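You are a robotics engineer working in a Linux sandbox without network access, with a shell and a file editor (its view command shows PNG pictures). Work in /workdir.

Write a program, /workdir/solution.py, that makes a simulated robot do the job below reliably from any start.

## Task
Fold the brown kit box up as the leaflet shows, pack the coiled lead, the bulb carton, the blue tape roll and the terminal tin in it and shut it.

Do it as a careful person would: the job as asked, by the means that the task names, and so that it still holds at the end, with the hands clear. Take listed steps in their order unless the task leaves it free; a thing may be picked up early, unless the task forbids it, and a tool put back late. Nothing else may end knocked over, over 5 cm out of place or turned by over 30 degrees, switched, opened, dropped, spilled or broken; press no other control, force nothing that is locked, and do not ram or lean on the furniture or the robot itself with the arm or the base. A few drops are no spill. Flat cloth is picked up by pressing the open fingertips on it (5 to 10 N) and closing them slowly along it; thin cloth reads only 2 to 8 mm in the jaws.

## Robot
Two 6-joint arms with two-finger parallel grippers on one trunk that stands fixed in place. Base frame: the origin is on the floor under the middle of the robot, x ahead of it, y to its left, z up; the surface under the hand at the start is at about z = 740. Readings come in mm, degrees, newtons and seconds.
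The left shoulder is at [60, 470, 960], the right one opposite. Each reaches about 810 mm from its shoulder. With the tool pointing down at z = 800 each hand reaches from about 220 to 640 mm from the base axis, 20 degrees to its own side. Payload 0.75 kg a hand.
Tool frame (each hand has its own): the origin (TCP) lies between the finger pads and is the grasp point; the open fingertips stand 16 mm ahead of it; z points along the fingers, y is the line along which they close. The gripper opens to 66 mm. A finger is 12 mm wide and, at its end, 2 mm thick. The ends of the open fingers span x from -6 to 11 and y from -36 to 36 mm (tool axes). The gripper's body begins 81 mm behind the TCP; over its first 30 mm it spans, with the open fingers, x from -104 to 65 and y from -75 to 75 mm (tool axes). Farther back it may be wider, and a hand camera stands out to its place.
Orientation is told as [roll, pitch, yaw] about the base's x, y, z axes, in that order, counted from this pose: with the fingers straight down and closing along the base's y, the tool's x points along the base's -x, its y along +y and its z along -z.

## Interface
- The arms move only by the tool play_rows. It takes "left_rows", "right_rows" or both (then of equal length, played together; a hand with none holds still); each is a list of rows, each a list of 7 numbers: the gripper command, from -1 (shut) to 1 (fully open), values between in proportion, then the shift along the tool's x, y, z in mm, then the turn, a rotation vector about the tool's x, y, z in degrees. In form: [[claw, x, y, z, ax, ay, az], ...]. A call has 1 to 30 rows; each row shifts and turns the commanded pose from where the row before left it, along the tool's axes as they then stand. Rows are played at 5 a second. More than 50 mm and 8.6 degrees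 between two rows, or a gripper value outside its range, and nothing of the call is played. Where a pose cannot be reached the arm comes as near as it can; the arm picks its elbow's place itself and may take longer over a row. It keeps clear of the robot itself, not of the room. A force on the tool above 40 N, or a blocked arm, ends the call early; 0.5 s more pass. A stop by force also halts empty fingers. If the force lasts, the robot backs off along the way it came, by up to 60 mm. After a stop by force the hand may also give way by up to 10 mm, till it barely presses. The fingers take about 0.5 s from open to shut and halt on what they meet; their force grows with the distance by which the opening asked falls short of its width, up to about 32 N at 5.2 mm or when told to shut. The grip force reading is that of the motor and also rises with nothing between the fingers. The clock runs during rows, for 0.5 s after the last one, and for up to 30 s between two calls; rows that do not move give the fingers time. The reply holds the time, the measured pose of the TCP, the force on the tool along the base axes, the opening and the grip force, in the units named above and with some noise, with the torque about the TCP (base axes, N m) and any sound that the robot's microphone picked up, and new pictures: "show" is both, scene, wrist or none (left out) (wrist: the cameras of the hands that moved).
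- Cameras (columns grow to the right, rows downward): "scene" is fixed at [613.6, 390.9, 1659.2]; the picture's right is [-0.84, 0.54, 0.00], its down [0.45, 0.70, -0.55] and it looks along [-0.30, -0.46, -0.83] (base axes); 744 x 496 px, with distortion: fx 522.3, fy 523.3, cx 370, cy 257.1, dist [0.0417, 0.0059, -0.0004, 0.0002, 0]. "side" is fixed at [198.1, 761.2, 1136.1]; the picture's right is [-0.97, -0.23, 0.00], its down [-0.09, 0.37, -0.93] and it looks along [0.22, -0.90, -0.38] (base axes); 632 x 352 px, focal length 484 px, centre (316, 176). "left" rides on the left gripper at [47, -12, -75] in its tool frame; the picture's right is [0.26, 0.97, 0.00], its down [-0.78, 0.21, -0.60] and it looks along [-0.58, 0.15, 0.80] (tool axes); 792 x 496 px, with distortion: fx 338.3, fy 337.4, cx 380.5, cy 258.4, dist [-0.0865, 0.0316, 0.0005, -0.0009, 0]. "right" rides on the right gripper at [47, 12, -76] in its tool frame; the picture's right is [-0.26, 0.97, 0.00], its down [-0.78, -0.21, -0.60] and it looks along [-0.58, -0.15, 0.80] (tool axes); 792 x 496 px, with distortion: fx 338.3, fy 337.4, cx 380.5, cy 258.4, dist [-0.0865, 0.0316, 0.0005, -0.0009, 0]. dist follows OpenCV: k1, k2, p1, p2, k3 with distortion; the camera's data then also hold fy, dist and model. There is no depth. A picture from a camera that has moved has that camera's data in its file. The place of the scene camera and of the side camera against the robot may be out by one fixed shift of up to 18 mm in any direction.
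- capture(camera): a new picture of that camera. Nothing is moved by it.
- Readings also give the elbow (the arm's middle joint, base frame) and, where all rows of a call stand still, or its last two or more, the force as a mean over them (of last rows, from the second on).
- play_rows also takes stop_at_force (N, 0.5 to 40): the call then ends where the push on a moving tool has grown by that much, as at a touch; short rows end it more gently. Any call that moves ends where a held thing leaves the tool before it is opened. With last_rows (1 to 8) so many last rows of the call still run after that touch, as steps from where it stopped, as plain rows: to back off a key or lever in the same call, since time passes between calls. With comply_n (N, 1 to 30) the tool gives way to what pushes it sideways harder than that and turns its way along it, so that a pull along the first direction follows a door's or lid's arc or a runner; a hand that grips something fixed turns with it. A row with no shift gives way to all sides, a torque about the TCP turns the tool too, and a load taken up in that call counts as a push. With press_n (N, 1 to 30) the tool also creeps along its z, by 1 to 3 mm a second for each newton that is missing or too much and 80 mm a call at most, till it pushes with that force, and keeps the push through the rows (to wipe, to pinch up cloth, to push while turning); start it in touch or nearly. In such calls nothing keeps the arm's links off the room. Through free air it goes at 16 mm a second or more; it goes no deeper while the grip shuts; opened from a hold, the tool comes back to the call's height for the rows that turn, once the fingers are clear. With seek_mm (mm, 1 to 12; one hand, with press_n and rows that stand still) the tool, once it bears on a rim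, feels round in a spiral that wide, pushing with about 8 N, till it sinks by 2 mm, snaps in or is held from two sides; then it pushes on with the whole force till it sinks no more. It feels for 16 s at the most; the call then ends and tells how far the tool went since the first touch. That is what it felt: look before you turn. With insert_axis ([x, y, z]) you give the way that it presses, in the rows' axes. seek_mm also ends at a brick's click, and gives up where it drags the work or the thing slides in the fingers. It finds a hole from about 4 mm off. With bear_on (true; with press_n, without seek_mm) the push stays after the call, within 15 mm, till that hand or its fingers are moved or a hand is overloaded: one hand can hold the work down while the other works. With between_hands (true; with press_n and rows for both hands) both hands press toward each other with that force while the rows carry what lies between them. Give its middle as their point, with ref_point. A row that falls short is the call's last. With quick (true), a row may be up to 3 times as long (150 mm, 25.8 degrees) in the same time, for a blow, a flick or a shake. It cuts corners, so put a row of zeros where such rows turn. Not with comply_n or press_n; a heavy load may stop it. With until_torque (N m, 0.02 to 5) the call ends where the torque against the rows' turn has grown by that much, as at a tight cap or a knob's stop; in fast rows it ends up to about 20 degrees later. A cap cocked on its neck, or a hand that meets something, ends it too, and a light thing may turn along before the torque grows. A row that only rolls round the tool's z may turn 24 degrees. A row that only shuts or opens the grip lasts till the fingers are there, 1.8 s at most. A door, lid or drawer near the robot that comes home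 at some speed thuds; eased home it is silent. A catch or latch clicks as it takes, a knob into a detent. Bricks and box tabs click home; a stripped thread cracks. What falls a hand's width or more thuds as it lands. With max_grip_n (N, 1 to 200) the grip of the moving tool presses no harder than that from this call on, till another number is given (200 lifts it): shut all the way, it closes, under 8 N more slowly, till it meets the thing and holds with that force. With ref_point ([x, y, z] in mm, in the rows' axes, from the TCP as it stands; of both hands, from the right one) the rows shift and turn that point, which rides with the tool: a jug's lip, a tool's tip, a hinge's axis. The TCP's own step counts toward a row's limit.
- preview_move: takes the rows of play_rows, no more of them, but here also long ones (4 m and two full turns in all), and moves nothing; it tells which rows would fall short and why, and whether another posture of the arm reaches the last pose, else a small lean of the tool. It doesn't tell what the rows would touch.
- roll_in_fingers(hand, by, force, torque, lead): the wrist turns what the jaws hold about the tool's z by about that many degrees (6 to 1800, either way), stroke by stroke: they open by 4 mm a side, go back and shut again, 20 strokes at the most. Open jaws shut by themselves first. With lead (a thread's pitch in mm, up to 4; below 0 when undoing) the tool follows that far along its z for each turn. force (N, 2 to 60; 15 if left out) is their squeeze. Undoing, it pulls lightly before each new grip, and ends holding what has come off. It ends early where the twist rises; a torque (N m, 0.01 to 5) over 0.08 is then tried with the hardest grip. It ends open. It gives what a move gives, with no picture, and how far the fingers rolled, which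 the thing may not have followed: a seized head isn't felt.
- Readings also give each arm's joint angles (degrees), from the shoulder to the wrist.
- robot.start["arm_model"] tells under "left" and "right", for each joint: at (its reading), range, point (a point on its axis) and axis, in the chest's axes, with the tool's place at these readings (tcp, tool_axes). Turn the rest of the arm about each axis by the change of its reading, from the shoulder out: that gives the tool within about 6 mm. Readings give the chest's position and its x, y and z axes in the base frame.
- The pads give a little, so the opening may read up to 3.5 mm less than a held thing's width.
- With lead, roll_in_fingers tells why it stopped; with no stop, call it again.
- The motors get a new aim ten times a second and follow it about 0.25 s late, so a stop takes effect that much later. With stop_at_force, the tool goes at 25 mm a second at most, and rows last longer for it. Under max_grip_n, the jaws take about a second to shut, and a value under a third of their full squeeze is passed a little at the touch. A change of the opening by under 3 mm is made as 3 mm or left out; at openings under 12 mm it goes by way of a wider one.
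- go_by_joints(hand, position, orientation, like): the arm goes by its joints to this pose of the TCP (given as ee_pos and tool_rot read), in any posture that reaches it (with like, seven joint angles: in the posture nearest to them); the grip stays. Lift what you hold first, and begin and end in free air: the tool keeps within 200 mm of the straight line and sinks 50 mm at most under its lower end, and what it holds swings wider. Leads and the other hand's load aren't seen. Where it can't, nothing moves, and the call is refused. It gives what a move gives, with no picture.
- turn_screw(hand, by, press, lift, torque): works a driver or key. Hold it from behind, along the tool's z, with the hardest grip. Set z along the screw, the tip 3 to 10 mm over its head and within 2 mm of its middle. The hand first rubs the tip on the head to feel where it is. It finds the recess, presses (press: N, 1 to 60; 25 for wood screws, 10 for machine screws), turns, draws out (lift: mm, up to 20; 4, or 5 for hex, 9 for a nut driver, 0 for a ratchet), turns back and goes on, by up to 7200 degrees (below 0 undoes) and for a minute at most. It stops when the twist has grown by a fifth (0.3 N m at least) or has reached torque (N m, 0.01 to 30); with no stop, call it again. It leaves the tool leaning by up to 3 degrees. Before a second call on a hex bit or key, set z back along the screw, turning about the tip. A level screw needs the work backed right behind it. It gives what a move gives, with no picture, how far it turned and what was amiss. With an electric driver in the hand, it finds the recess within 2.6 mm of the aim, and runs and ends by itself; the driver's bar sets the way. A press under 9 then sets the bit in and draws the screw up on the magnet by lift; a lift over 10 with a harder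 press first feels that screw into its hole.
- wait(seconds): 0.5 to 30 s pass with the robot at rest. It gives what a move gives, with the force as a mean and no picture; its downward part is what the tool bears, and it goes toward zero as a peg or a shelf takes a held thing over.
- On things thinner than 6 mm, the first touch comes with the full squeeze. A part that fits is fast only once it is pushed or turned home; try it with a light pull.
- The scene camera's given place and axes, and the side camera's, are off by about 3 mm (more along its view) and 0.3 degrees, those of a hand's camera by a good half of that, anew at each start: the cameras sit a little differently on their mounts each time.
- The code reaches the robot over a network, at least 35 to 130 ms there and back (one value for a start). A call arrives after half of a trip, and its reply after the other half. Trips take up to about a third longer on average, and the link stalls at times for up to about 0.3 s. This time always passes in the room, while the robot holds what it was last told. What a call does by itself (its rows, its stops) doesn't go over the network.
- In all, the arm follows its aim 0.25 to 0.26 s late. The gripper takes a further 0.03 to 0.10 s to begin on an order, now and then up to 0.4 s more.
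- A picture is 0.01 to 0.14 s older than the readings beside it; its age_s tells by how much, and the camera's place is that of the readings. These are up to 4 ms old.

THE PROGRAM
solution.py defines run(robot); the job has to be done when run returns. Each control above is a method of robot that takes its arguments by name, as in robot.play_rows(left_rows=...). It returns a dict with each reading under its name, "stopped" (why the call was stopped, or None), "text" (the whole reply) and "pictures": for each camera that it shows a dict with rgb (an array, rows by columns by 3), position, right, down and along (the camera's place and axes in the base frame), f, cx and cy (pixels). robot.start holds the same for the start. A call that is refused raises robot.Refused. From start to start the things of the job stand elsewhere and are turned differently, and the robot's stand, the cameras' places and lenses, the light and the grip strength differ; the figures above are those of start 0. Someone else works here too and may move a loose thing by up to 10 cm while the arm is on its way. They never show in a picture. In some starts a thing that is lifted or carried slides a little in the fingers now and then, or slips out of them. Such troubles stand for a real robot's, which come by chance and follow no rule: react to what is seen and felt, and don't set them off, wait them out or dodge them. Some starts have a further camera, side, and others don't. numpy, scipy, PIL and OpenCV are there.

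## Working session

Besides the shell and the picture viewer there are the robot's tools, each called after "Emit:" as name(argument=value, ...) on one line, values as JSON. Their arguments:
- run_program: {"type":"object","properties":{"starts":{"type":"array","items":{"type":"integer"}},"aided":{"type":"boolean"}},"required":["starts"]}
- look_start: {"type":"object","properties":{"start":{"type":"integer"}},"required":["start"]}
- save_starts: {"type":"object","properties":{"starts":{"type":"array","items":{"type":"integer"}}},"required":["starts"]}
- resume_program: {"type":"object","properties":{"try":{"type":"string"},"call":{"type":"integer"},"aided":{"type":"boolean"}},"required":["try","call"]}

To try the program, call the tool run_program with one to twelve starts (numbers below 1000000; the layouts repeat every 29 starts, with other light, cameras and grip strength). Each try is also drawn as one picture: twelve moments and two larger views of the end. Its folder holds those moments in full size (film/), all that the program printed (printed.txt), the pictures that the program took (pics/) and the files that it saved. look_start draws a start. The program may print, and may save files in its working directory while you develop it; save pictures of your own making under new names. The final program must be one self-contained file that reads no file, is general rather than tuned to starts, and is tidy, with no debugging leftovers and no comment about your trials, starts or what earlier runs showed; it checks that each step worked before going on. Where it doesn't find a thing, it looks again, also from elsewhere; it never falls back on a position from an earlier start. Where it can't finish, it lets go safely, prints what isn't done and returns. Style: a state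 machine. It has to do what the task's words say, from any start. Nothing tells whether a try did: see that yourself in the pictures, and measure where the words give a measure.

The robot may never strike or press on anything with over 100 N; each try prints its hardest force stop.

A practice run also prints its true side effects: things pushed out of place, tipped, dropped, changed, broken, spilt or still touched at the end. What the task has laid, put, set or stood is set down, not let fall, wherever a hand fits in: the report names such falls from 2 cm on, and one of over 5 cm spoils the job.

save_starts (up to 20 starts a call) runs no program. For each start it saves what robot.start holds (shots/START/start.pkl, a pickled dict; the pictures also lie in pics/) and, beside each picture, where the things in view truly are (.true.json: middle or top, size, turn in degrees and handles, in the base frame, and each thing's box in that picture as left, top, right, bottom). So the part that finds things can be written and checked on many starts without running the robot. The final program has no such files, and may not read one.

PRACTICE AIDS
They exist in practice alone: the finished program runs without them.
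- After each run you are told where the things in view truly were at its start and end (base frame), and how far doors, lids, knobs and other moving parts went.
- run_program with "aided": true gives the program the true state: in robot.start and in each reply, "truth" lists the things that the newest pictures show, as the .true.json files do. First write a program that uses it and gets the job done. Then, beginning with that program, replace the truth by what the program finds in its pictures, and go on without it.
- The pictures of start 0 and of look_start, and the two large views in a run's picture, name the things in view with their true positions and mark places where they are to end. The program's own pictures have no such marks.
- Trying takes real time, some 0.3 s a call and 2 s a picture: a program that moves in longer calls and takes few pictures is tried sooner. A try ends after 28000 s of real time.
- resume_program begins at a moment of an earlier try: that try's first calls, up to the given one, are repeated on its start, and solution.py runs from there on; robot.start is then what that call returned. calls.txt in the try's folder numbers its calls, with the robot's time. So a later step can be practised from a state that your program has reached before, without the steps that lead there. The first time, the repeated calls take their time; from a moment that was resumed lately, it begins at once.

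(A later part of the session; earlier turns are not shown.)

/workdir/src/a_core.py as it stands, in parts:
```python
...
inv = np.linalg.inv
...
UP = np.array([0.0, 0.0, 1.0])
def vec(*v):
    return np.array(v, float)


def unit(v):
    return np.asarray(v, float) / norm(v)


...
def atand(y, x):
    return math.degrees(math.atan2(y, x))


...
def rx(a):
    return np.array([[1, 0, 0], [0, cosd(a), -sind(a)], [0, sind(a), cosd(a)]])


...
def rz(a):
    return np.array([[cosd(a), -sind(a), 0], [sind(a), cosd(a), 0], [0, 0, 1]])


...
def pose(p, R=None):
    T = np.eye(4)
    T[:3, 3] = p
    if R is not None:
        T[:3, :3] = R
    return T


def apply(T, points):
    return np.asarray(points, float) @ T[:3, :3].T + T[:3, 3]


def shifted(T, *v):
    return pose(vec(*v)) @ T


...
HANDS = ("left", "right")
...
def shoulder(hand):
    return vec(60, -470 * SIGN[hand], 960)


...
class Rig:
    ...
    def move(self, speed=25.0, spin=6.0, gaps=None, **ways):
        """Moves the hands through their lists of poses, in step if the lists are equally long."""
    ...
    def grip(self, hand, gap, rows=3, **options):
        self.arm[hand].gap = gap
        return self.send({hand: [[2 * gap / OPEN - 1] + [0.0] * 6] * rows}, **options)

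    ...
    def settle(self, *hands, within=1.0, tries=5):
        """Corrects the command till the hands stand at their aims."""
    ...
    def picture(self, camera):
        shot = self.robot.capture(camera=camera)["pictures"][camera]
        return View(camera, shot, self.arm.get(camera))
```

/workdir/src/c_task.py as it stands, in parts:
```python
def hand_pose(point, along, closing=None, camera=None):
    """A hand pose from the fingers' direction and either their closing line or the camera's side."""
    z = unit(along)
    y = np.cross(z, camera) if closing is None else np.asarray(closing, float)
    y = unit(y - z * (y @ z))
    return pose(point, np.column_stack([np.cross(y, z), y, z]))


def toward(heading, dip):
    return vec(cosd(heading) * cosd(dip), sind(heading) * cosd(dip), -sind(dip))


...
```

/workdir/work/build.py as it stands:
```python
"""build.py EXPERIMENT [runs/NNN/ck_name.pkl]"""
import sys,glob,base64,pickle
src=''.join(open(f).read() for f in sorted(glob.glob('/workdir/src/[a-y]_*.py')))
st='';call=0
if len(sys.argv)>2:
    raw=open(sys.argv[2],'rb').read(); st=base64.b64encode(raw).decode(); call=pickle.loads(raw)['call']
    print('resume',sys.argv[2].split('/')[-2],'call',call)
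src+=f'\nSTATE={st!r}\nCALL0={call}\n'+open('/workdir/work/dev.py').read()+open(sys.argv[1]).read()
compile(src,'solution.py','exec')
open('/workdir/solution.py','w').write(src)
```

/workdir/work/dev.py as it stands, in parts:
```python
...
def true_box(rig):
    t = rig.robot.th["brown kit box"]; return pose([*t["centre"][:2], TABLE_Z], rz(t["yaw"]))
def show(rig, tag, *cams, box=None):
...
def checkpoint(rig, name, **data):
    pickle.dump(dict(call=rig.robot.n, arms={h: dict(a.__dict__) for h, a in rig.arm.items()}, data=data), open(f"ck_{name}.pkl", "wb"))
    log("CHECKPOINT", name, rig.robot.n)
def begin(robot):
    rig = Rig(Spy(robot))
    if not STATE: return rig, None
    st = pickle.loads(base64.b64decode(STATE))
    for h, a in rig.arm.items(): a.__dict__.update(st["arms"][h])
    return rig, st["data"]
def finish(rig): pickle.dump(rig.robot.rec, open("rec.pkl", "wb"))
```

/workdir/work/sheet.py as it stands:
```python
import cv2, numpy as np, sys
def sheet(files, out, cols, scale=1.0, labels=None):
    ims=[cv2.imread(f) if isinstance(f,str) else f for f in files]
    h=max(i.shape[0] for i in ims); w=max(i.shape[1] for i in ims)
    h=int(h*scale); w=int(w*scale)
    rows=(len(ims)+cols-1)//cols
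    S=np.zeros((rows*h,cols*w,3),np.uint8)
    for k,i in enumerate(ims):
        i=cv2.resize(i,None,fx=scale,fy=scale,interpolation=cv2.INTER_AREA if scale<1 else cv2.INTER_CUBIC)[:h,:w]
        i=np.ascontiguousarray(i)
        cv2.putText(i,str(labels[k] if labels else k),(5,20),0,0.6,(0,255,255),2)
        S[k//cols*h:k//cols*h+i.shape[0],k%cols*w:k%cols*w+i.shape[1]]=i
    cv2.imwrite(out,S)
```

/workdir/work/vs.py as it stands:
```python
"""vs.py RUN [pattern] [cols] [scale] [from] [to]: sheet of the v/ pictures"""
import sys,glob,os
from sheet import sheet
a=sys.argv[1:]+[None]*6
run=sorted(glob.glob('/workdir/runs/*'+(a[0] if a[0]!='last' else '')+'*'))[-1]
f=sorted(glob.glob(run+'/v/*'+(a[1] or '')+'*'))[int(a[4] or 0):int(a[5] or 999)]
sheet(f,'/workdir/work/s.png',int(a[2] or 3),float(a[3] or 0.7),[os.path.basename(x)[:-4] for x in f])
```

View /workdir/work/s.png

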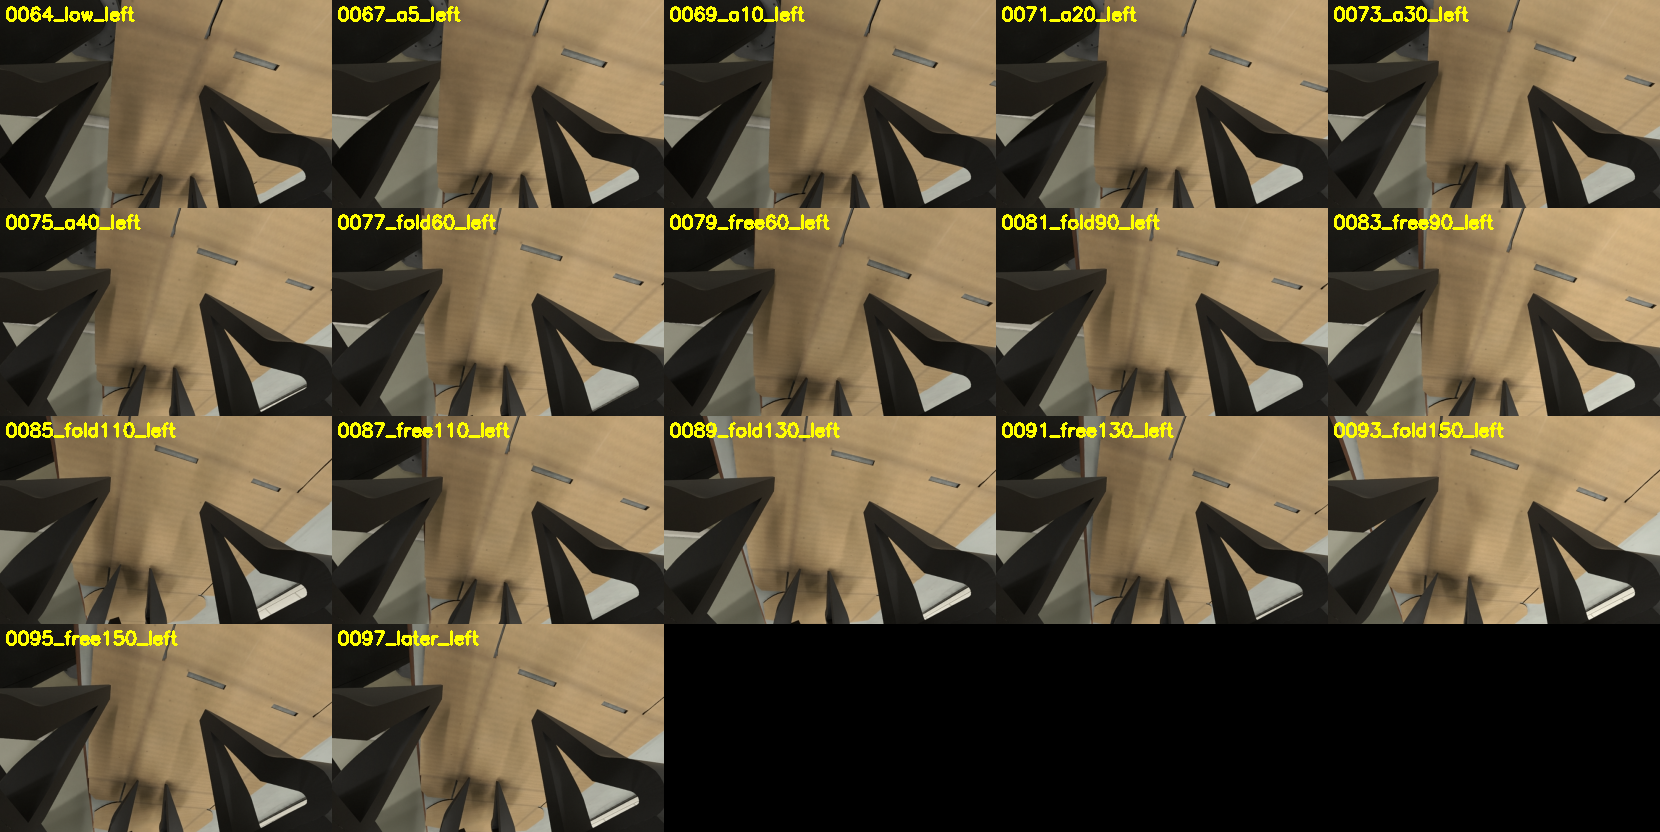

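```bash
cd /workdir; cat > work/e8.py <<'E'
def run(robot):
    rig, d = begin(robot); box = d["box"]; L, R = rig.arm["left"], rig.arm["right"]
    def spot(h, p, z):
        P = apply(box, [*p, z]); hd = atand(*(P - shoulder(h))[1::-1])
        return hand_pose(P, toward(hd, 75), camera=-toward(hd, 0))
    pts = {"left": (-10, -110), "right": (-10, 130)}
    rig.move(gaps={"left": 30, "right": 30}, **{h: [spot(h, p, 100), spot(h, p, 8)] for h, p in pts.items()}); rig.settle("left", "right")
    rig.move(speed=3, **{h: spot(h, p, 1.5) for h, p in pts.items()})
    for a in (L, R): a.push = vec(0, 0, -8)
    rig.move(**{h: rig.arm[h].aim for h in HANDS}); show(rig, "press", box=box)
    rig.move(speed=8, **{h: shifted(rig.arm[h].aim, -80, 0, 0) for h in HANDS}); show(rig, "drag", "scene", box=box)
    for a in (L, R): a.push = vec(0, 0, 0)
    rig.move(speed=10, **{h: shifted(rig.arm[h].aim, 0, 0, 60) for h in HANDS}); show(rig, "up", "scene", box=box)
    box = true_box(rig)
    rig.move(right=shifted(R.aim, 0, -100, 50))
    def low(x, y, z, dip=45, gap=40):
        T = hand_pose(apply(box, [x, y, z]), toward(-115, dip), camera=toward(155, 0))
        return T @ pose([0, math.copysign(gap / 2, T[2, 1]), 0])
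    rig.move(gaps={"left": 40}, left=[low(112, -155, 60), low(114, -152, 5)]); rig.settle("left"); show(rig, "ready", "left", "side", box=box)
    rig.move(speed=4, left=[low(116, -148, -6), low(118, -138, -12)]); show(rig, "low", "left", box=box)
    checkpoint(rig, "low", box=box)
    for y, z in ((-130, -12), (-128, 0), (-126, 10), (-122, 25), (-115, 35)):
        rig.move(speed=4, left=low(118, y, z)); show(rig, f"z{z}", "left", "scene", box=box)
    finish(rig)
E
python3 work/build.py work/e8.py runs/005_start5/ck_cal.pkl
```

```text
resume 005_start5 call 33
```

Emit:
resume_program(try="005_start5", call=33, aided=true)

```text
start 5: the program crashed; ended at 90 s after 22 calls; force stops 1, the hardest at 47 N; side effects: none; picture: runs/011_start5/film.png
truly, at the start (base frame, mm): brown kit box middle [413.0, 9.0, 741.0], turned 179.0 degrees; coiled lead middle [277.0, 240.0, 750.0], turned 178.0 degrees; brown kit box inside top [413.0, 8.0, 742.0], turned 179.0 degrees; bulb carton middle [526.0, 295.0, 754.0], turned -119.0 degrees; blue tape roll middle [604.0, 184.0, 749.0], turned 116.0 degrees; terminal tin middle [328.0, -432.0, 750.0], turned 172.0 degrees; brown kit box right back ear middle [299.0, -101.0, 741.0], turned to 0.0 degrees (shut 90.0, open 0.0); brown kit box back wall middle [411.0, -103.0, 741.0], turned to -0.0 degrees (shut 90.0, open 0.0); brown kit box inner wall middle [416.0, 179.0, 741.0], turned to -0.0 degrees (shut 90.0, open 0.0); brown kit box right side middle [300.0, 11.0, 741.0], turned to -0.0 degrees (shut 90.0, open 0.0); brown kit box right lid wing middle [306.0, -212.0, 741.0], turned to 0.0 degrees (shut 90.0, open 0.0); brown kit box wall top middle [415.0, 150.0, 741.0], turned to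 -0.0 degrees (shut 90.0, open 0.0); brown kit box lid middle [409.0, -210.0, 741.0], turned to 0.0 degrees (shut 90.0, open 0.0); brown kit box front wall middle [415.0, 121.0, 741.0], turned to -0.0 degrees (shut 90.0, open 0.0); brown kit box left front ear middle [527.0, 119.0, 741.0], turned to -0.0 degrees (shut 90.0, open 0.0); brown kit box left back ear middle [524.0, -104.0, 741.0], turned to 0.0 degrees (shut 90.0, open 0.0)
truly, at the end (base frame, mm): brown kit box middle [346.0, 11.0, 741.0], turned 180.0 degrees; coiled lead middle [277.0, 240.0, 750.0], turned 178.0 degrees; brown kit box inside top [346.0, 9.0, 743.0], turned 180.0 degrees; bulb carton middle [526.0, 295.0, 754.0], turned -119.0 degrees; blue tape roll middle [604.0, 184.0, 749.0], turned 116.0 degrees; terminal tin middle [328.0, -432.0, 750.0], turned 172.0 degrees; brown kit box right front ear middle [234.0, 123.0, 741.0], turned to 0.0 degrees (shut 90.0, open 0.0); brown kit box wall top middle [347.0, 152.0, 741.0], turned to 0.2 degrees (shut 90.0, open 0.0); brown kit box inner wall middle [347.0, 181.0, 741.0], turned to 0.0 degrees (shut 90.0, open 0.0); brown kit box front wall middle [347.0, 123.0, 741.0], turned to 0.0 degrees (shut 90.0, open 0.0); brown kit box lid middle [345.0, -209.0, 741.0], turned to 0.0 degrees (shut 90.0, open 0.0); brown kit box right side middle [234.0, 11.0, 741.0], turned to 0.1 degrees (shut 90.0, open 0.0); brown kit box lid flap middle [345.0, -312.0, 741.0], turned to -0.0 degrees (shut 90.0, open 0.0); brown kit box right lid wing middle [242.0, -212.0, 741.0], turned to 0.1 degrees (shut 90.0, open 0.0); brown kit box left lid wing middle [448.0, -213.0, 741.0], turned to 0.1 degrees (shut 90.0, open 0.0); brown kit box back wall middle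 [346.0, -101.0, 741.0], turned to -0.0 degrees (shut 90.0, open 0.0)
truly, parts that move: brown kit box right back ear turns from 90 (shut) to 0 (open) degrees: 0 at the start, 0 to 0.1 on the way, 0.1 at the end; brown kit box back wall turns from 90 (shut) to 0 (open) degrees: -0 at the start, -0 to -0 on the way, -0 at the end; brown kit box inner wall turns from 90 (shut) to 0 (open) degrees: -0 at the start, -0 to -0 on the way, 0 at the end; brown kit box right side turns from 90 (shut) to 0 (open) degrees: -0 at the start, -0 to 0.1 on the way, 0.1 at the end; brown kit box right lid wing turns from 90 (shut) to 0 (open) degrees: 0 at the start, 0 to 0.1 on the way, 0.1 at the end; brown kit box wall top turns from 90 (shut) to 0 (open) degrees: -0 at the start, -0 to 0.2 on the way, 0.2 at the end; brown kit box lid turns from 90 (shut) to 0 (open) degrees: 0 at the start, 0 to 0 on the way, 0 at the end; brown kit box front wall turns from 90 (shut) to 0 (open) degrees: -0 at the start, -0 to -0 on the way, 0 at the end
Traceback (most recent call last):
  File "solution.py", line 515, in run
    rig.move(speed=4, left=[low(116, -148, -6), low(118, -138, -12)]); show(rig, "low", "left", box=box)
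    ~~~~~~~~^^^^^^^^^^^^^^^^^^^^^^^^^^^^^^^^^^^^^^^^^^^^^^^^^^^^^^^^^
  File "solution.py", line 220, in move
    self.send({h: r[i:i + 30] for h, r in rows.items()})
    ~~~~~~~~~^^^^^^^^^^^^^^^^^^^^^^^^^^^^^^^^^^^^^^^^^^^
  File "solution.py", line 202, in send
    raise Trouble(reply["stopped"])
<run_path>.Trouble: stopped in row 5 (left hand): the force on the tool passed its limit at 47 N (the readings are from after the stop); the commanded pose is now the measured one
```

```bash
cd /workdir; cat $(ls -d runs/*|tail -1)/dev.txt | cut -c1-130; python3 work/vs.py last "" 4 0.5
```

```text
[41] press: box [413.0, 9.0, 741.0] 179.0 tilt 0 | WT=0
       L at [  -9.2 -110.5    2.7] miss [ 0.8 -0.5  1.2] F [-0.9  0.3 12.2] w 30.0 R at [ -8.7 130.2   2.3] miss [1.3 0.2 0.8] F [
[43] drag: box [347.0, 11.0, 741.0] 180.0 tilt 0 | RBE=0 WT=0 RW=0
       L at [  64.6 -114.8    3. ] miss [-5.4 -5.6  1.5] F [ 7.2 -6.5  3.8] w 29.8 R at [ 67.8 134.9   2.8] miss [-2.2  4.2  1.3] 
[45] up: box [346.0, 11.0, 741.0] 180.0 tilt 0 | RBE=0 WT=0 RW=0
       L at [  69.  -108.1   62.8] miss [-1.   1.1  1.3] F [ 0.5  0.  -5.7] w 30.0 R at [ 69.6 128.6  66.2] miss [-0.4 -2.1  4.7] 
[54] ready: box [346.0, 11.0, 741.0] 180.0 tilt 0 | RS=0 RBE=0? WT=0 LW=0 RW=0
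       L at [ 118.1 -137.2   19.6] miss [-1.9  2.   0.5] F [-0.9  1.8 -2. ] w 40.0 R at [  8.3 229.2 113.1] miss [ 3.5 -0.   1.6] 
   STOPPED 55 stopped in row 5 (left hand): the force on the tool passed its limit at 47 N (the readings are from after the stop);
```

View /workdir/work/s.png

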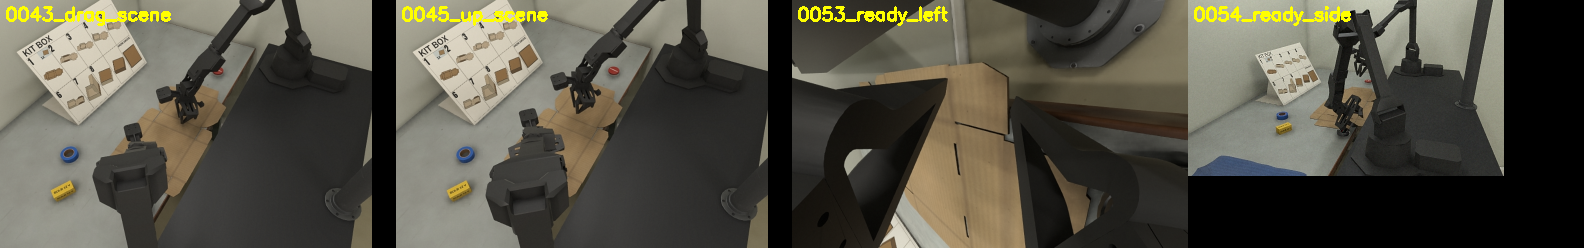

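```bash
cd /workdir; cat > work/e9.py <<'E'
def run(robot):
    rig, d = begin(robot); box = d["box"]; L, R = rig.arm["left"], rig.arm["right"]
    def spot(h, p, z):
        P = apply(box, [*p, z]); hd = atand(*(P - shoulder(h))[1::-1])
        return hand_pose(P, toward(hd, 75), camera=-toward(hd, 0))
    pts = {"left": (-30, -110), "right": (-30, 130)}
    rig.move(gaps={"left": 30, "right": 30}, **{h: [spot(h, p, 100), spot(h, p, 8)] for h, p in pts.items()}); rig.settle("left", "right")
    rig.move(speed=3, **{h: spot(h, p, 1.5) for h, p in pts.items()})
    for a in (L, R): a.push = vec(0, 0, -5)
    rig.move(**{h: rig.arm[h].aim for h in HANDS}); show(rig, "press", box=box)
    rig.move(speed=8, **{h: shifted(rig.arm[h].aim, -128, 0, 0) for h in HANDS}); show(rig, "drag", "scene", box=box)
    for a in (L, R): a.push = vec(0, 0, 0)
    rig.move(speed=10, **{h: shifted(rig.arm[h].aim, 0, 0, 60) for h in HANDS}); show(rig, "up", "scene", box=box)
    box = true_box(rig)
    def low(x, y, z, dip=30, gap=40, hd=-80):
        T = hand_pose(apply(box, [x, y, z]), toward(hd, dip), camera=toward(hd - 90, 0))
        return T @ pose([0, math.copysign(gap / 2, T[2, 1]), 0])
    def P(z): return hand_pose(apply(box, [76, 60, z]), toward(130, 65), camera=toward(220, 0))
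    rig.move(gaps={"left": 40, "right": 0}, left=[low(-115, -190, 80), low(-115, -165, 10)], right=[P(60), P(8)]); rig.settle("left", "right")
    show(rig, "ready", "left", "side", box=box)
    checkpoint(rig, "ready", box=box)
    for z in (2, 0, -2, -4, -6):
        rig.move(speed=2, right=P(z)); show(rig, f"z{z}", "left", "side", box=box)
    checkpoint(rig, "up", box=box)
    finish(rig)
E
python3 work/build.py work/e9.py runs/005_start5/ck_cal.pkl
```

```text
resume 005_start5 call 33
```

Emit:
resume_program(try="005_start5", call=33, aided=true)

```text
start 5: the program ran to its end; ended at 92 s after 32 calls; force stops 0; side effects: kit box is still touched; picture: runs/012_start5/film.png
truly, at the start (base frame, mm): brown kit box middle [413.0, 9.0, 741.0], turned 179.0 degrees; coiled lead middle [277.0, 240.0, 750.0], turned 178.0 degrees; brown kit box inside top [413.0, 8.0, 742.0], turned 179.0 degrees; bulb carton middle [526.0, 295.0, 754.0], turned -119.0 degrees; blue tape roll middle [604.0, 184.0, 749.0], turned 116.0 degrees; terminal tin middle [328.0, -432.0, 750.0], turned 172.0 degrees; brown kit box right back ear middle [299.0, -101.0, 741.0], turned to 0.0 degrees (shut 90.0, open 0.0); brown kit box back wall middle [411.0, -103.0, 741.0], turned to -0.0 degrees (shut 90.0, open 0.0); brown kit box inner wall middle [416.0, 179.0, 741.0], turned to -0.0 degrees (shut 90.0, open 0.0); brown kit box right side middle [300.0, 11.0, 741.0], turned to -0.0 degrees (shut 90.0, open 0.0); brown kit box right lid wing middle [306.0, -212.0, 741.0], turned to 0.0 degrees (shut 90.0, open 0.0); brown kit box wall top middle [415.0, 150.0, 741.0], turned to -0.0 degrees (shut 90.0, open 0.0); brown kit box lid middle [409.0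, -210.0, 741.0], turned to 0.0 degrees (shut 90.0, open 0.0); brown kit box front wall middle [415.0, 121.0, 741.0], turned to -0.0 degrees (shut 90.0, open 0.0); brown kit box left front ear middle [527.0, 119.0, 741.0], turned to -0.0 degrees (shut 90.0, open 0.0); brown kit box left back ear middle [524.0, -104.0, 741.0], turned to 0.0 degrees (shut 90.0, open 0.0)
truly, at the end (base frame, mm): brown kit box middle [319.0, 17.0, 741.0], turned -177.0 degrees; coiled lead middle [277.0, 240.0, 750.0], turned 178.0 degrees; brown kit box inside top [319.0, 15.0, 742.0], turned -177.0 degrees; bulb carton middle [526.0, 295.0, 754.0], turned -119.0 degrees; blue tape roll middle [604.0, 184.0, 749.0], turned 116.0 degrees; terminal tin middle [328.0, -432.0, 750.0], turned 172.0 degrees; brown kit box left front ear middle [426.0, 134.0, 741.0], turned to 0.0 degrees (shut 90.0, open 0.0); brown kit box right back ear middle [212.0, -100.0, 741.0], turned to 0.0 degrees (shut 90.0, open 0.0); brown kit box right side middle [206.0, 11.0, 741.0], turned to 0.0 degrees (shut 90.0, open 0.0); brown kit box back wall middle [324.0, -95.0, 741.0], turned to 0.3 degrees (shut 90.0, open 0.0); brown kit box inner wall middle [311.0, 186.0, 742.0], turned to 0.0 degrees (shut 90.0, open 0.0); brown kit box wall top middle [312.0, 158.0, 741.0], turned to 0.1 degrees (shut 90.0, open 0.0); brown kit box front wall middle [313.0, 129.0, 741.0], turned to 0.2 degrees (shut 90.0, open 0.0); brown kit box right lid wing middle [226.0, -211.0, 741.0], turned to 0.1 degrees (shut 90.0, open 0.0); brown kit box left side middle [431.0, 22.0, 741.0], turned to 0.0 degrees (shut 90.0, open 0.0); brown kit box lid middle [329.0, -202.0, 741.0], turned to -0.3 degrees (shut 90.0, open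 0.0)
truly, parts that move: brown kit box right back ear turns from 90 (shut) to 0 (open) degrees: 0 at the start, 0 to 0 on the way, 0 at the end; brown kit box back wall turns from 90 (shut) to 0 (open) degrees: -0 at the start, -0 to 0.3 on the way, 0.3 at the end; brown kit box inner wall turns from 90 (shut) to 0 (open) degrees: -0 at the start, -0 to -0 on the way, 0 at the end; brown kit box right side turns from 90 (shut) to 0 (open) degrees: -0 at the start, -0 to -0 on the way, 0 at the end; brown kit box right lid wing turns from 90 (shut) to 0 (open) degrees: 0 at the start, 0 to 0.1 on the way, 0.1 at the end; brown kit box wall top turns from 90 (shut) to 0 (open) degrees: -0 at the start, -0 to 0.1 on the way, 0.1 at the end; brown kit box lid turns from 90 (shut) to 0 (open) degrees: 0 at the start, -0.3 to 0 on the way, -0.3 at the end; brown kit box front wall turns from 90 (shut) to 0 (open) degrees: -0 at the start, -0 to 0.2 on the way, 0.2 at the end
```

```bash
cd /workdir; cat $(ls -d runs/*|tail -1)/dev.txt | cut -c1-190; python3 work/vs.py last "" 4 0.5
```

```text
[41] press: box [413.0, 9.0, 741.0] 179.0 tilt 0 | 
       L at [ -30.6 -109.6    2.9] miss [-0.6  0.4  1.4] F [-5.5  4.   9.3] w 30.0 R at [-30.1 128.5   2.4] miss [-0.1 -1.5  0.9] F [-3.9 -3.8  8.3] w 30.0
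[43] drag: box [315.0, 10.0, 741.0] -177.0 tilt 0 | RFE=0 WT=0 RW=0
       L at [  90.7 -112.9    3.3] miss [-7.3 -4.1  1.8] F [ 6.7 -4.4  1.7] w 29.8 R at [ 96.9 133.8   2.9] miss [-1.1  2.7  1.4] F [ 5.7  5.  -2.9] w 30.0
[45] up: box [314.0, 10.0, 741.0] -177.0 tilt 0 | RFE=0 WT=0 RW=0
       L at [  96.1 -108.1   63.9] miss [-1.9  0.7  2.4] F [ 0.  -0.3 -5.8] w 30.0 R at [ 96.6 127.8  67.3] miss [-1.4 -3.4  5.8] F [-0.5  0.2 -5.3] w 30.0
[50] ready: box [314.0, 10.0, 741.0] -177.0 tilt 0 | RFE=0? WT=0 RW=0
       L at [-115.7 -154.9   27.4] miss [0.5 0.2 0.1] F [-1.  -0.8  2.6] w 40.0 R at [76.6 60.   8. ] miss [ 0.6 -0.  -0. ] F [-0.6  1.1  1.1] w 0.0
CHECKPOINT ready 50
[53] z2: box [314.0, 11.0, 741.0] -177.0 tilt 0 | RFE=0? WT=0 RW=0
       L at [-115.5 -155.    27.2] miss [ 0.7  0.1 -0.1] F [ 0.1 -0.8  3.3] w 40.0 R at [76.7 61.1  2.1] miss [0.7 1.1 0.1] F [-2.6 -3.4  5.5] w 0.0
[56] z0: box [315.0, 11.0, 741.0] -177.0 tilt 0 | RFE=0? WT=0 BW=0 LID=-0 RW=0
       L at [-115.4 -155.    27. ] miss [ 0.8  0.1 -0.3] F [ 0.  -0.6  2.8] w 40.0 R at [76.6 60.9  2. ] miss [0.6 0.9 2. ] F [-3.4 -6.5  8.9] w 0.0
[59] z-2: box [316.0, 13.0, 741.0] -177.0 tilt 0 | RFE=0? WT=0 BW=0 LID=-0 RW=0
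       L at [-115.3 -155.1   26.9] miss [ 0.9 -0.  -0.4] F [-1.6  0.   2.8] w 40.0 R at [75.3 59.   1.8] miss [-0.7 -1.   3.8] F [-5.1 -7.7 11.9] w 0.0
[62] z-4: box [317.0, 14.0, 741.0] -177.0 tilt 0 | RFE=0? FW=0 WT=0 BW=0 LID=-0 RW=0
       L at [-115.  -155.2   26.6] miss [ 1.2 -0.1 -0.7] F [-0.7 -0.8  2.4] w 40.0 R at [74.4 57.3  2. ] miss [-1.6 -2.7  6. ] F [-4.4 -7.7 12.9] w 0.0
[65] z-6: box [319.0, 17.0, 741.0] -177.0 tilt 0 | RFE=0? FW=0 WT=0 BW=0 LID=-0 RW=0
       L at [-115.  -155.2   26.5] miss [ 1.2 -0.2 -0.8] F [-0.9 -0.4  3.1] w 40.0 R at [72.6 55.2  1.8] miss [-3.4 -4.8  7.8] F [-4.4 -6.5 16. ] w 0.0
CHECKPOINT up 65
```

View /workdir/work/s.png

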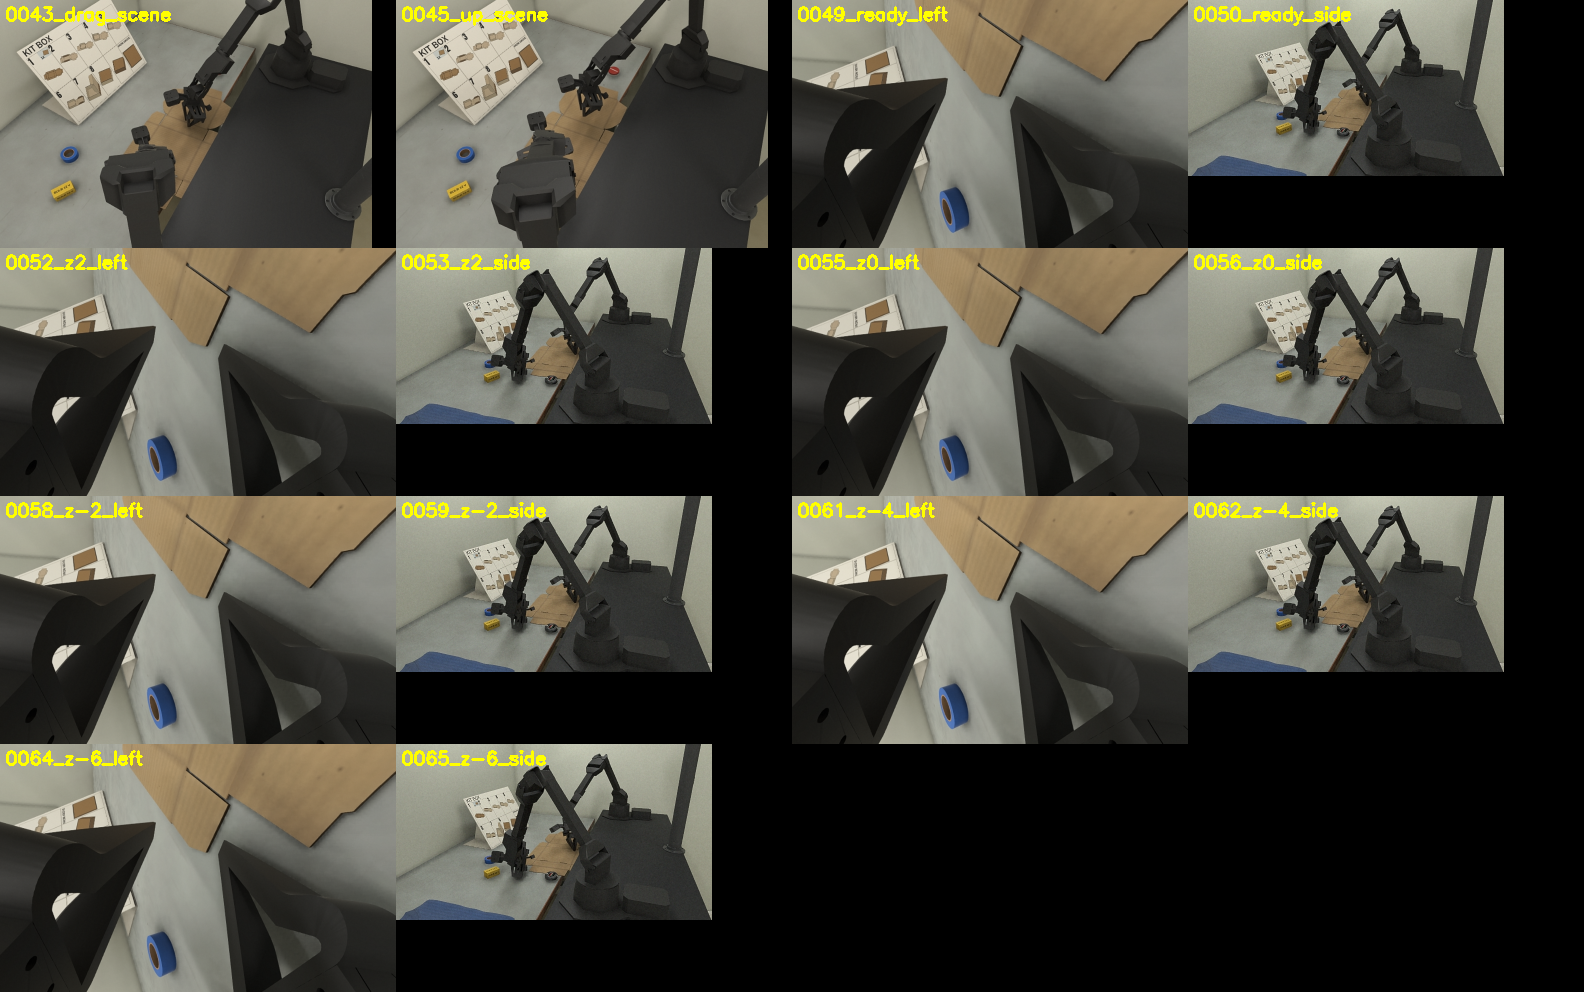

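```bash
cd /workdir; cat > work/e10.py <<'E'
def run(robot):
    rig, d = begin(robot); box = d["box"]; L, R = rig.arm["left"], rig.arm["right"]
    def P(z): return hand_pose(apply(box, [103, 60, z]), toward(135, 60), camera=toward(225, 0))
    rig.move(right=P(8)); rig.settle("right")
    for z in (2, 0, -2, -4, -6):
        rig.move(speed=2, right=P(z)); show(rig, f"z{z}", "left", "side", box=box)
    checkpoint(rig, "up", box=box)
    finish(rig)
E
python3 work/build.py work/e10.py runs/012_start5/ck_ready.pkl
```

```text
resume 012_start5 call 50
```

Emit:
resume_program(try="012_start5", call=50, aided=true)

```text
start 5: the program ran to its end; ended at 98 s after 21 calls; force stops 0; side effects: kit box right side is still touched; picture: runs/013_start5/film.png
truly, at the start (base frame, mm): brown kit box middle [413.0, 9.0, 741.0], turned 179.0 degrees; coiled lead middle [277.0, 240.0, 750.0], turned 178.0 degrees; brown kit box inside top [413.0, 8.0, 742.0], turned 179.0 degrees; bulb carton middle [526.0, 295.0, 754.0], turned -119.0 degrees; blue tape roll middle [604.0, 184.0, 749.0], turned 116.0 degrees; terminal tin middle [328.0, -432.0, 750.0], turned 172.0 degrees; brown kit box right back ear middle [299.0, -101.0, 741.0], turned to 0.0 degrees (shut 90.0, open 0.0); brown kit box back wall middle [411.0, -103.0, 741.0], turned to -0.0 degrees (shut 90.0, open 0.0); brown kit box inner wall middle [416.0, 179.0, 741.0], turned to -0.0 degrees (shut 90.0, open 0.0); brown kit box right side middle [300.0, 11.0, 741.0], turned to -0.0 degrees (shut 90.0, open 0.0); brown kit box right lid wing middle [306.0, -212.0, 741.0], turned to 0.0 degrees (shut 90.0, open 0.0); brown kit box wall top middle [415.0, 150.0, 741.0], turned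 to -0.0 degrees (shut 90.0, open 0.0); brown kit box lid middle [409.0, -210.0, 741.0], turned to 0.0 degrees (shut 90.0, open 0.0); brown kit box front wall middle [415.0, 121.0, 741.0], turned to -0.0 degrees (shut 90.0, open 0.0); brown kit box left front ear middle [527.0, 119.0, 741.0], turned to -0.0 degrees (shut 90.0, open 0.0); brown kit box left back ear middle [524.0, -104.0, 741.0], turned to 0.0 degrees (shut 90.0, open 0.0)
truly, at the end (base frame, mm): brown kit box middle [309.0, 11.0, 766.0], turned -177.0 degrees; coiled lead middle [277.0, 240.0, 750.0], turned 178.0 degrees; brown kit box inside top [309.0, 9.0, 767.0], turned -177.0 degrees; bulb carton middle [526.0, 295.0, 754.0], turned -119.0 degrees; blue tape roll middle [604.0, 184.0, 749.0], turned 116.0 degrees; terminal tin middle [328.0, -432.0, 750.0], turned 172.0 degrees; brown kit box right back ear middle [209.0, -106.0, 730.0], turned to 0.0 degrees (shut 90.0, open 0.0); brown kit box left front ear middle [410.0, 129.0, 800.0], turned to 0.0 degrees (shut 90.0, open 0.0); brown kit box right side middle [203.0, 5.0, 728.0], turned to -0.8 degrees (shut 90.0, open 0.0); brown kit box back wall middle [315.0, -101.0, 768.0], turned to 0.0 degrees (shut 90.0, open 0.0); brown kit box inner wall middle [301.0, 180.0, 763.0], turned to 0.0 degrees (shut 90.0, open 0.0); brown kit box wall top middle [302.0, 152.0, 763.0], turned to 0.1 degrees (shut 90.0, open 0.0); brown kit box front wall middle [304.0, 123.0, 764.0], turned to 0.0 degrees (shut 90.0, open 0.0); brown kit box right lid wing middle [223.0, -217.0, 736.0], turned to 0.1 degrees (shut 90.0, open 0.0); brown kit box left side middle [415.0, 17.0, 802.0], turned to 0.0 degrees (shut 90.0, open 0.0); brown kit box right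 front ear middle [198.0, 117.0, 727.0], turned to 0.1 degrees (shut 90.0, open 0.0)
truly, parts that move: brown kit box right back ear turns from 90 (shut) to 0 (open) degrees: 0 at the start, 0 to 0 on the way, 0 at the end; brown kit box back wall turns from 90 (shut) to 0 (open) degrees: -0 at the start, -0 to -0 on the way, 0 at the end; brown kit box inner wall turns from 90 (shut) to 0 (open) degrees: -0 at the start, -0 to -0 on the way, 0 at the end; brown kit box right side turns from 90 (shut) to 0 (open) degrees: -0 at the start, -0.8 to -0 on the way, -0.8 at the end; brown kit box right lid wing turns from 90 (shut) to 0 (open) degrees: 0 at the start, 0 to 0.1 on the way, 0.1 at the end; brown kit box wall top turns from 90 (shut) to 0 (open) degrees: -0 at the start, -0 to 0.1 on the way, 0.1 at the end; brown kit box lid turns from 90 (shut) to 0 (open) degrees: 0 at the start, 0 to 0 on the way, 0 at the end; brown kit box front wall turns from 90 (shut) to 0 (open) degrees: -0 at the start, -0 to -0 on the way, 0 at the end
```

```bash
cd /workdir; cat $(ls -d runs/*|tail -1)/dev.txt | cut -c1-190; python3 work/vs.py last "" 4 0.5
```

```text
[59] z2: box [314.0, 10.0, 741.0] -177.0 tilt 0 | RFE=0 WT=0 RW=0
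       L at [-115.1 -155.5   26.4] miss [ 1.1 -0.4 -0.9] F [-1.3  0.4  2.7] w 40.0 R at [100.4  56.4   4.1] miss [-2.6 -3.6  2.1] F [-2.9 -3.7  3.2] w 0.0
[62] z0: box [314.0, 10.0, 741.0] -177.0 tilt 0 | RFE=0 WT=0 RW=0
       L at [-115.  -155.5   26.4] miss [ 1.2 -0.4 -1. ] F [-0.7 -0.3  2.2] w 40.0 R at [100.3  56.9   2.7] miss [-2.7 -3.1  2.7] F [-2.6 -4.8  3.3] w 0.0
[65] z-2: box [314.0, 10.0, 745.0] -177.0 tilt 3 | RS=-1 RFE=0 WT=0 RW=0
       L at [-115.  -155.6   26.3] miss [ 1.2 -0.5 -1.1] F [-0.9 -0.6  2. ] w 40.0 R at [100.3  56.5   1.5] miss [-2.7 -3.5  3.5] F [-3.7 -4.1  5.8] w 0.0
[68] z-4: box [312.0, 10.0, 756.0] -177.0 tilt 11 | RS=-1 RFE=0 WT=0 RW=0
       L at [-114.9 -155.6   26.2] miss [ 1.3 -0.6 -1.1] F [-0.3 -0.4  2.2] w 40.0 R at [100.3  56.4  -0.8] miss [-2.7 -3.6  3.2] F [-2.6 -3.9  5.3] w 0.0
[71] z-6: box [309.0, 11.0, 766.0] -177.0 tilt 19 | RS=-1 RFE=0 WT=0 RW=0
       L at [-114.8 -155.9   26. ] miss [ 1.4 -0.9 -1.3] F [-0.6 -0.7  2.3] w 40.0 R at [100.3  56.1  -2.8] miss [-2.7 -3.9  3.2] F [-3.2 -5.6  5.5] w 0.0
CHECKPOINT up 71
```

View /workdir/work/s.png

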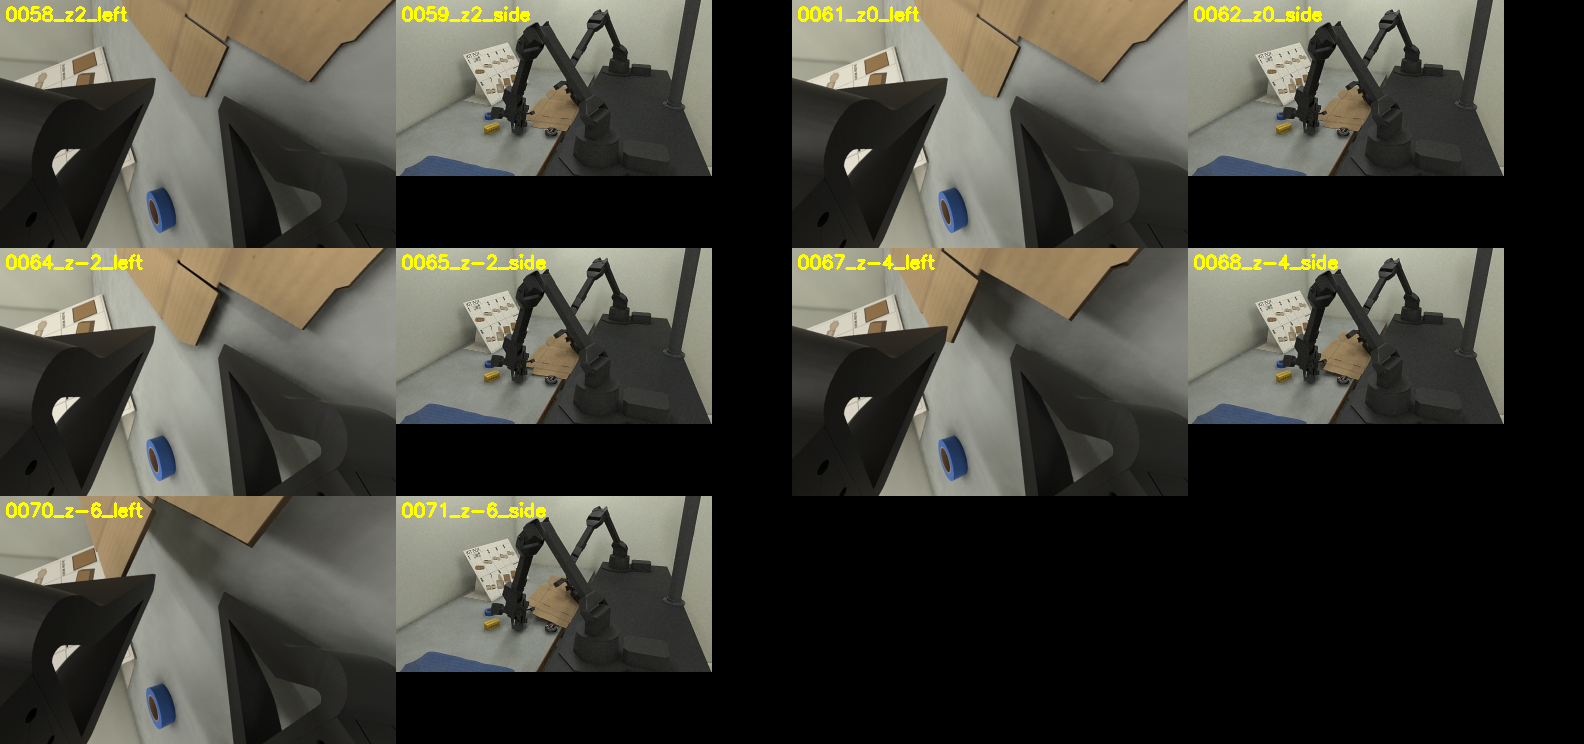

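```bash
cd /workdir; python3 - <<'E'
import pickle
r=pickle.load(open('runs/013_start5/rec.pkl','rb'))
for t in r[-1][3]['truth'][:6]: print(t)
print(r[-3][3]['text'][:1500])
E
```

```text
{'name': 'brown kit box', 'centre': [309.0, 11.0, 766.0], 'size': [172.0, 171.0, 2.0], 'yaw': -177.0, 'tilt': 19, 'foot_top_z': [735.0, 796.0]}
{'name': 'coiled lead', 'centre': [277.0, 240.0, 750.0], 'size': [57.0, 54.0, 21.0], 'yaw': 178.0, 'tilt': 0, 'foot_top_z': [740.0, 761.0]}
{'name': 'brown kit box inside', 'top': [309.0, 9.0, 767.0], 'size': [146.0, 136.0], 'yaw': -177.0}
{'name': 'bulb carton', 'centre': [526.0, 295.0, 754.0], 'size': [60.0, 30.0, 28.0], 'yaw': -119.0, 'tilt': 0, 'foot_top_z': [740.0, 768.0]}
{'name': 'blue tape roll', 'centre': [604.0, 184.0, 749.0], 'size': [54.0, 54.0, 19.0], 'yaw': 116.0, 'tilt': 0, 'foot_top_z': [740.0, 759.0]}
{'name': 'terminal tin', 'centre': [328.0, -432.0, 750.0], 'size': [48.0, 48.0, 21.0], 'yaw': 172.0, 'tilt': 0, 'foot_top_z': [740.0, 761.0]}
time_s: 97.4
left_ee_pos: [418.9, 184.3, 773.0]
left_tool_rot: [-59.4, -1.3, 8.4]
left_contact_force: [-0.6, -0.7, 2.3]
left_moment: [0.11, -0.01, 0.08]
left_gripper_width: 40.0
left_finger_force: 0.0
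left_joint angles: [19.3, 39.8, 0.0, 117.9, 103.8, 51.2, -66.2]
left_elbow: [283.9, 390.9, 1152.0]
right_ee_pos: [226.5, -55.7, 753.8]
right_tool_rot: [30.7, 0.9, 44.4]
right_contact_force: [-3.2, -5.6, 5.5]
right_moment: [-0.07, 0.12, 0.13]
right_gripper_width: 0.0
right_finger_force: 21.4
right_joint angles: [55.1, 37.9, 0.0, 103.5, 46.8, 43.7, -25.2]
right_elbow: [192.8, -280.0, 1160.0]
right joints allow a turn about the tool's z of: [200.0, -150.0]
chest position: [-0.1, 0.2, 960.1]
chest axes: [[1.0, 0.0, 0.0], [0.0, 1.0, 0.0], [0.0, 0.0, 1.0]]
```

```bash
cd /workdir; cat > work/e11.py <<'E'
def run(robot):
    rig, d = begin(robot); box = d["box"]; L, R = rig.arm["left"], rig.arm["right"]
    v = rig.picture("right"); on = v.on_hand @ R.mount
    target = vec(380, 90, 930)
    eye = vec(380, -130, 930)
    z = unit(target - eye); z = rx(12) @ z; x = vec(-1, 0, 0); y = np.cross(z, x)
    C = pose(eye, np.column_stack([x, y, z])) @ pose([0, 0, 0], rz(180))
    rig.move(right=C @ inv(on))
    out = []
    for yaw, gap in ((-90, 66), (-90, 0), (0, 66), (0, 0), (90, 66)):
        rig.move(gaps={"left": gap}, left=hand_pose([380, 90, 850], -UP, camera=-toward(yaw, 0))); rig.grip("left", gap)
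        v = rig.picture("right"); out.append((v.rgb, v.pose, v.focal, v.centre, v.dist, L.at, gap))
    pickle.dump(out, open("hand.pkl", "wb"))
E
python3 work/build.py work/e11.py runs/005_start5/ck_cal.pkl
```

```text
resume 005_start5 call 33
```

Emit:
resume_program(try="005_start5", call=33, aided=true)

```text
start 5: the program ran to its end; ended at 88 s after 17 calls; force stops 0; side effects: none; picture: runs/014_start5/film.png
truly, at the start (base frame, mm): brown kit box middle [413.0, 9.0, 741.0], turned 179.0 degrees; coiled lead middle [277.0, 240.0, 750.0], turned 178.0 degrees; brown kit box inside top [413.0, 8.0, 742.0], turned 179.0 degrees; bulb carton middle [526.0, 295.0, 754.0], turned -119.0 degrees; blue tape roll middle [604.0, 184.0, 749.0], turned 116.0 degrees; terminal tin middle [328.0, -432.0, 750.0], turned 172.0 degrees; brown kit box right back ear middle [299.0, -101.0, 741.0], turned to 0.0 degrees (shut 90.0, open 0.0); brown kit box back wall middle [411.0, -103.0, 741.0], turned to -0.0 degrees (shut 90.0, open 0.0); brown kit box inner wall middle [416.0, 179.0, 741.0], turned to -0.0 degrees (shut 90.0, open 0.0); brown kit box right side middle [300.0, 11.0, 741.0], turned to -0.0 degrees (shut 90.0, open 0.0); brown kit box right lid wing middle [306.0, -212.0, 741.0], turned to 0.0 degrees (shut 90.0, open 0.0); brown kit box wall top middle [415.0, 150.0, 741.0], turned to -0.0 degrees (shut 90.0, open 0.0); brown kit box lid middle [409.0, -210.0, 741.0], turned to 0.0 degrees (shut 90.0, open 0.0); brown kit box front wall middle [415.0, 121.0, 741.0], turned to -0.0 degrees (shut 90.0, open 0.0); brown kit box left front ear middle [527.0, 119.0, 741.0], turned to -0.0 degrees (shut 90.0, open 0.0); brown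 kit box left back ear middle [524.0, -104.0, 741.0], turned to 0.0 degrees (shut 90.0, open 0.0)
truly, at the end (base frame, mm): brown kit box middle [413.0, 9.0, 741.0], turned 179.0 degrees; coiled lead middle [277.0, 240.0, 750.0], turned 178.0 degrees; brown kit box inside top [413.0, 8.0, 742.0], turned 179.0 degrees; bulb carton middle [526.0, 295.0, 754.0], turned -119.0 degrees; blue tape roll middle [604.0, 184.0, 749.0], turned 116.0 degrees; terminal tin middle [328.0, -432.0, 750.0], turned 172.0 degrees; brown kit box front wall middle [415.0, 121.0, 741.0], turned to -0.0 degrees (shut 90.0, open 0.0); brown kit box wall top middle [415.0, 150.0, 741.0], turned to -0.0 degrees (shut 90.0, open 0.0); brown kit box right front ear middle [302.0, 123.0, 741.0], turned to -0.0 degrees (shut 90.0, open 0.0); brown kit box inner wall middle [416.0, 179.0, 741.0], turned to -0.0 degrees (shut 90.0, open 0.0); brown kit box right side middle [300.0, 11.0, 741.0], turned to -0.0 degrees (shut 90.0, open 0.0); brown kit box left front ear middle [527.0, 119.0, 741.0], turned to -0.0 degrees (shut 90.0, open 0.0); brown kit box left side middle [526.0, 7.0, 741.0], turned to -0.0 degrees (shut 90.0, open 0.0); brown kit box back wall middle [411.0, -103.0, 741.0], turned to -0.0 degrees (shut 90.0, open 0.0); brown kit box right back ear middle [299.0, -101.0, 741.0], turned to 0.0 degrees (shut 90.0, open 0.0); brown kit box left back ear middle [524.0, -104.0, 741.0], turned to 0.0 degrees (shut 90.0, open 0.0)
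truly, parts that move: brown kit box right back ear turns from 90 (shut) to 0 (open) degrees: 0 at the start, 0 to 0 on the way, 0 at the end; brown kit box back wall turns from 90 (shut) to 0 (open) degrees: -0 at the start, -0 to -0 on the way, -0 at the end; brown kit box inner wall turns from 90 (shut) to 0 (open) degrees: -0 at the start, -0 to -0 on the way, -0 at the end; brown kit box right side turns from 90 (shut) to 0 (open) degrees: -0 at the start, -0 to -0 on the way, -0 at the end; brown kit box right lid wing turns from 90 (shut) to 0 (open) degrees: 0 at the start, 0 to 0 on the way, 0 at the end; brown kit box wall top turns from 90 (shut) to 0 (open) degrees: -0 at the start, -0 to -0 on the way, -0 at the end; brown kit box lid turns from 90 (shut) to 0 (open) degrees: 0 at the start, 0 to 0 on the way, 0 at the end; brown kit box front wall turns from 90 (shut) to 0 (open) degrees: -0 at the start, -0 to -0 on the way, -0 at the end
```

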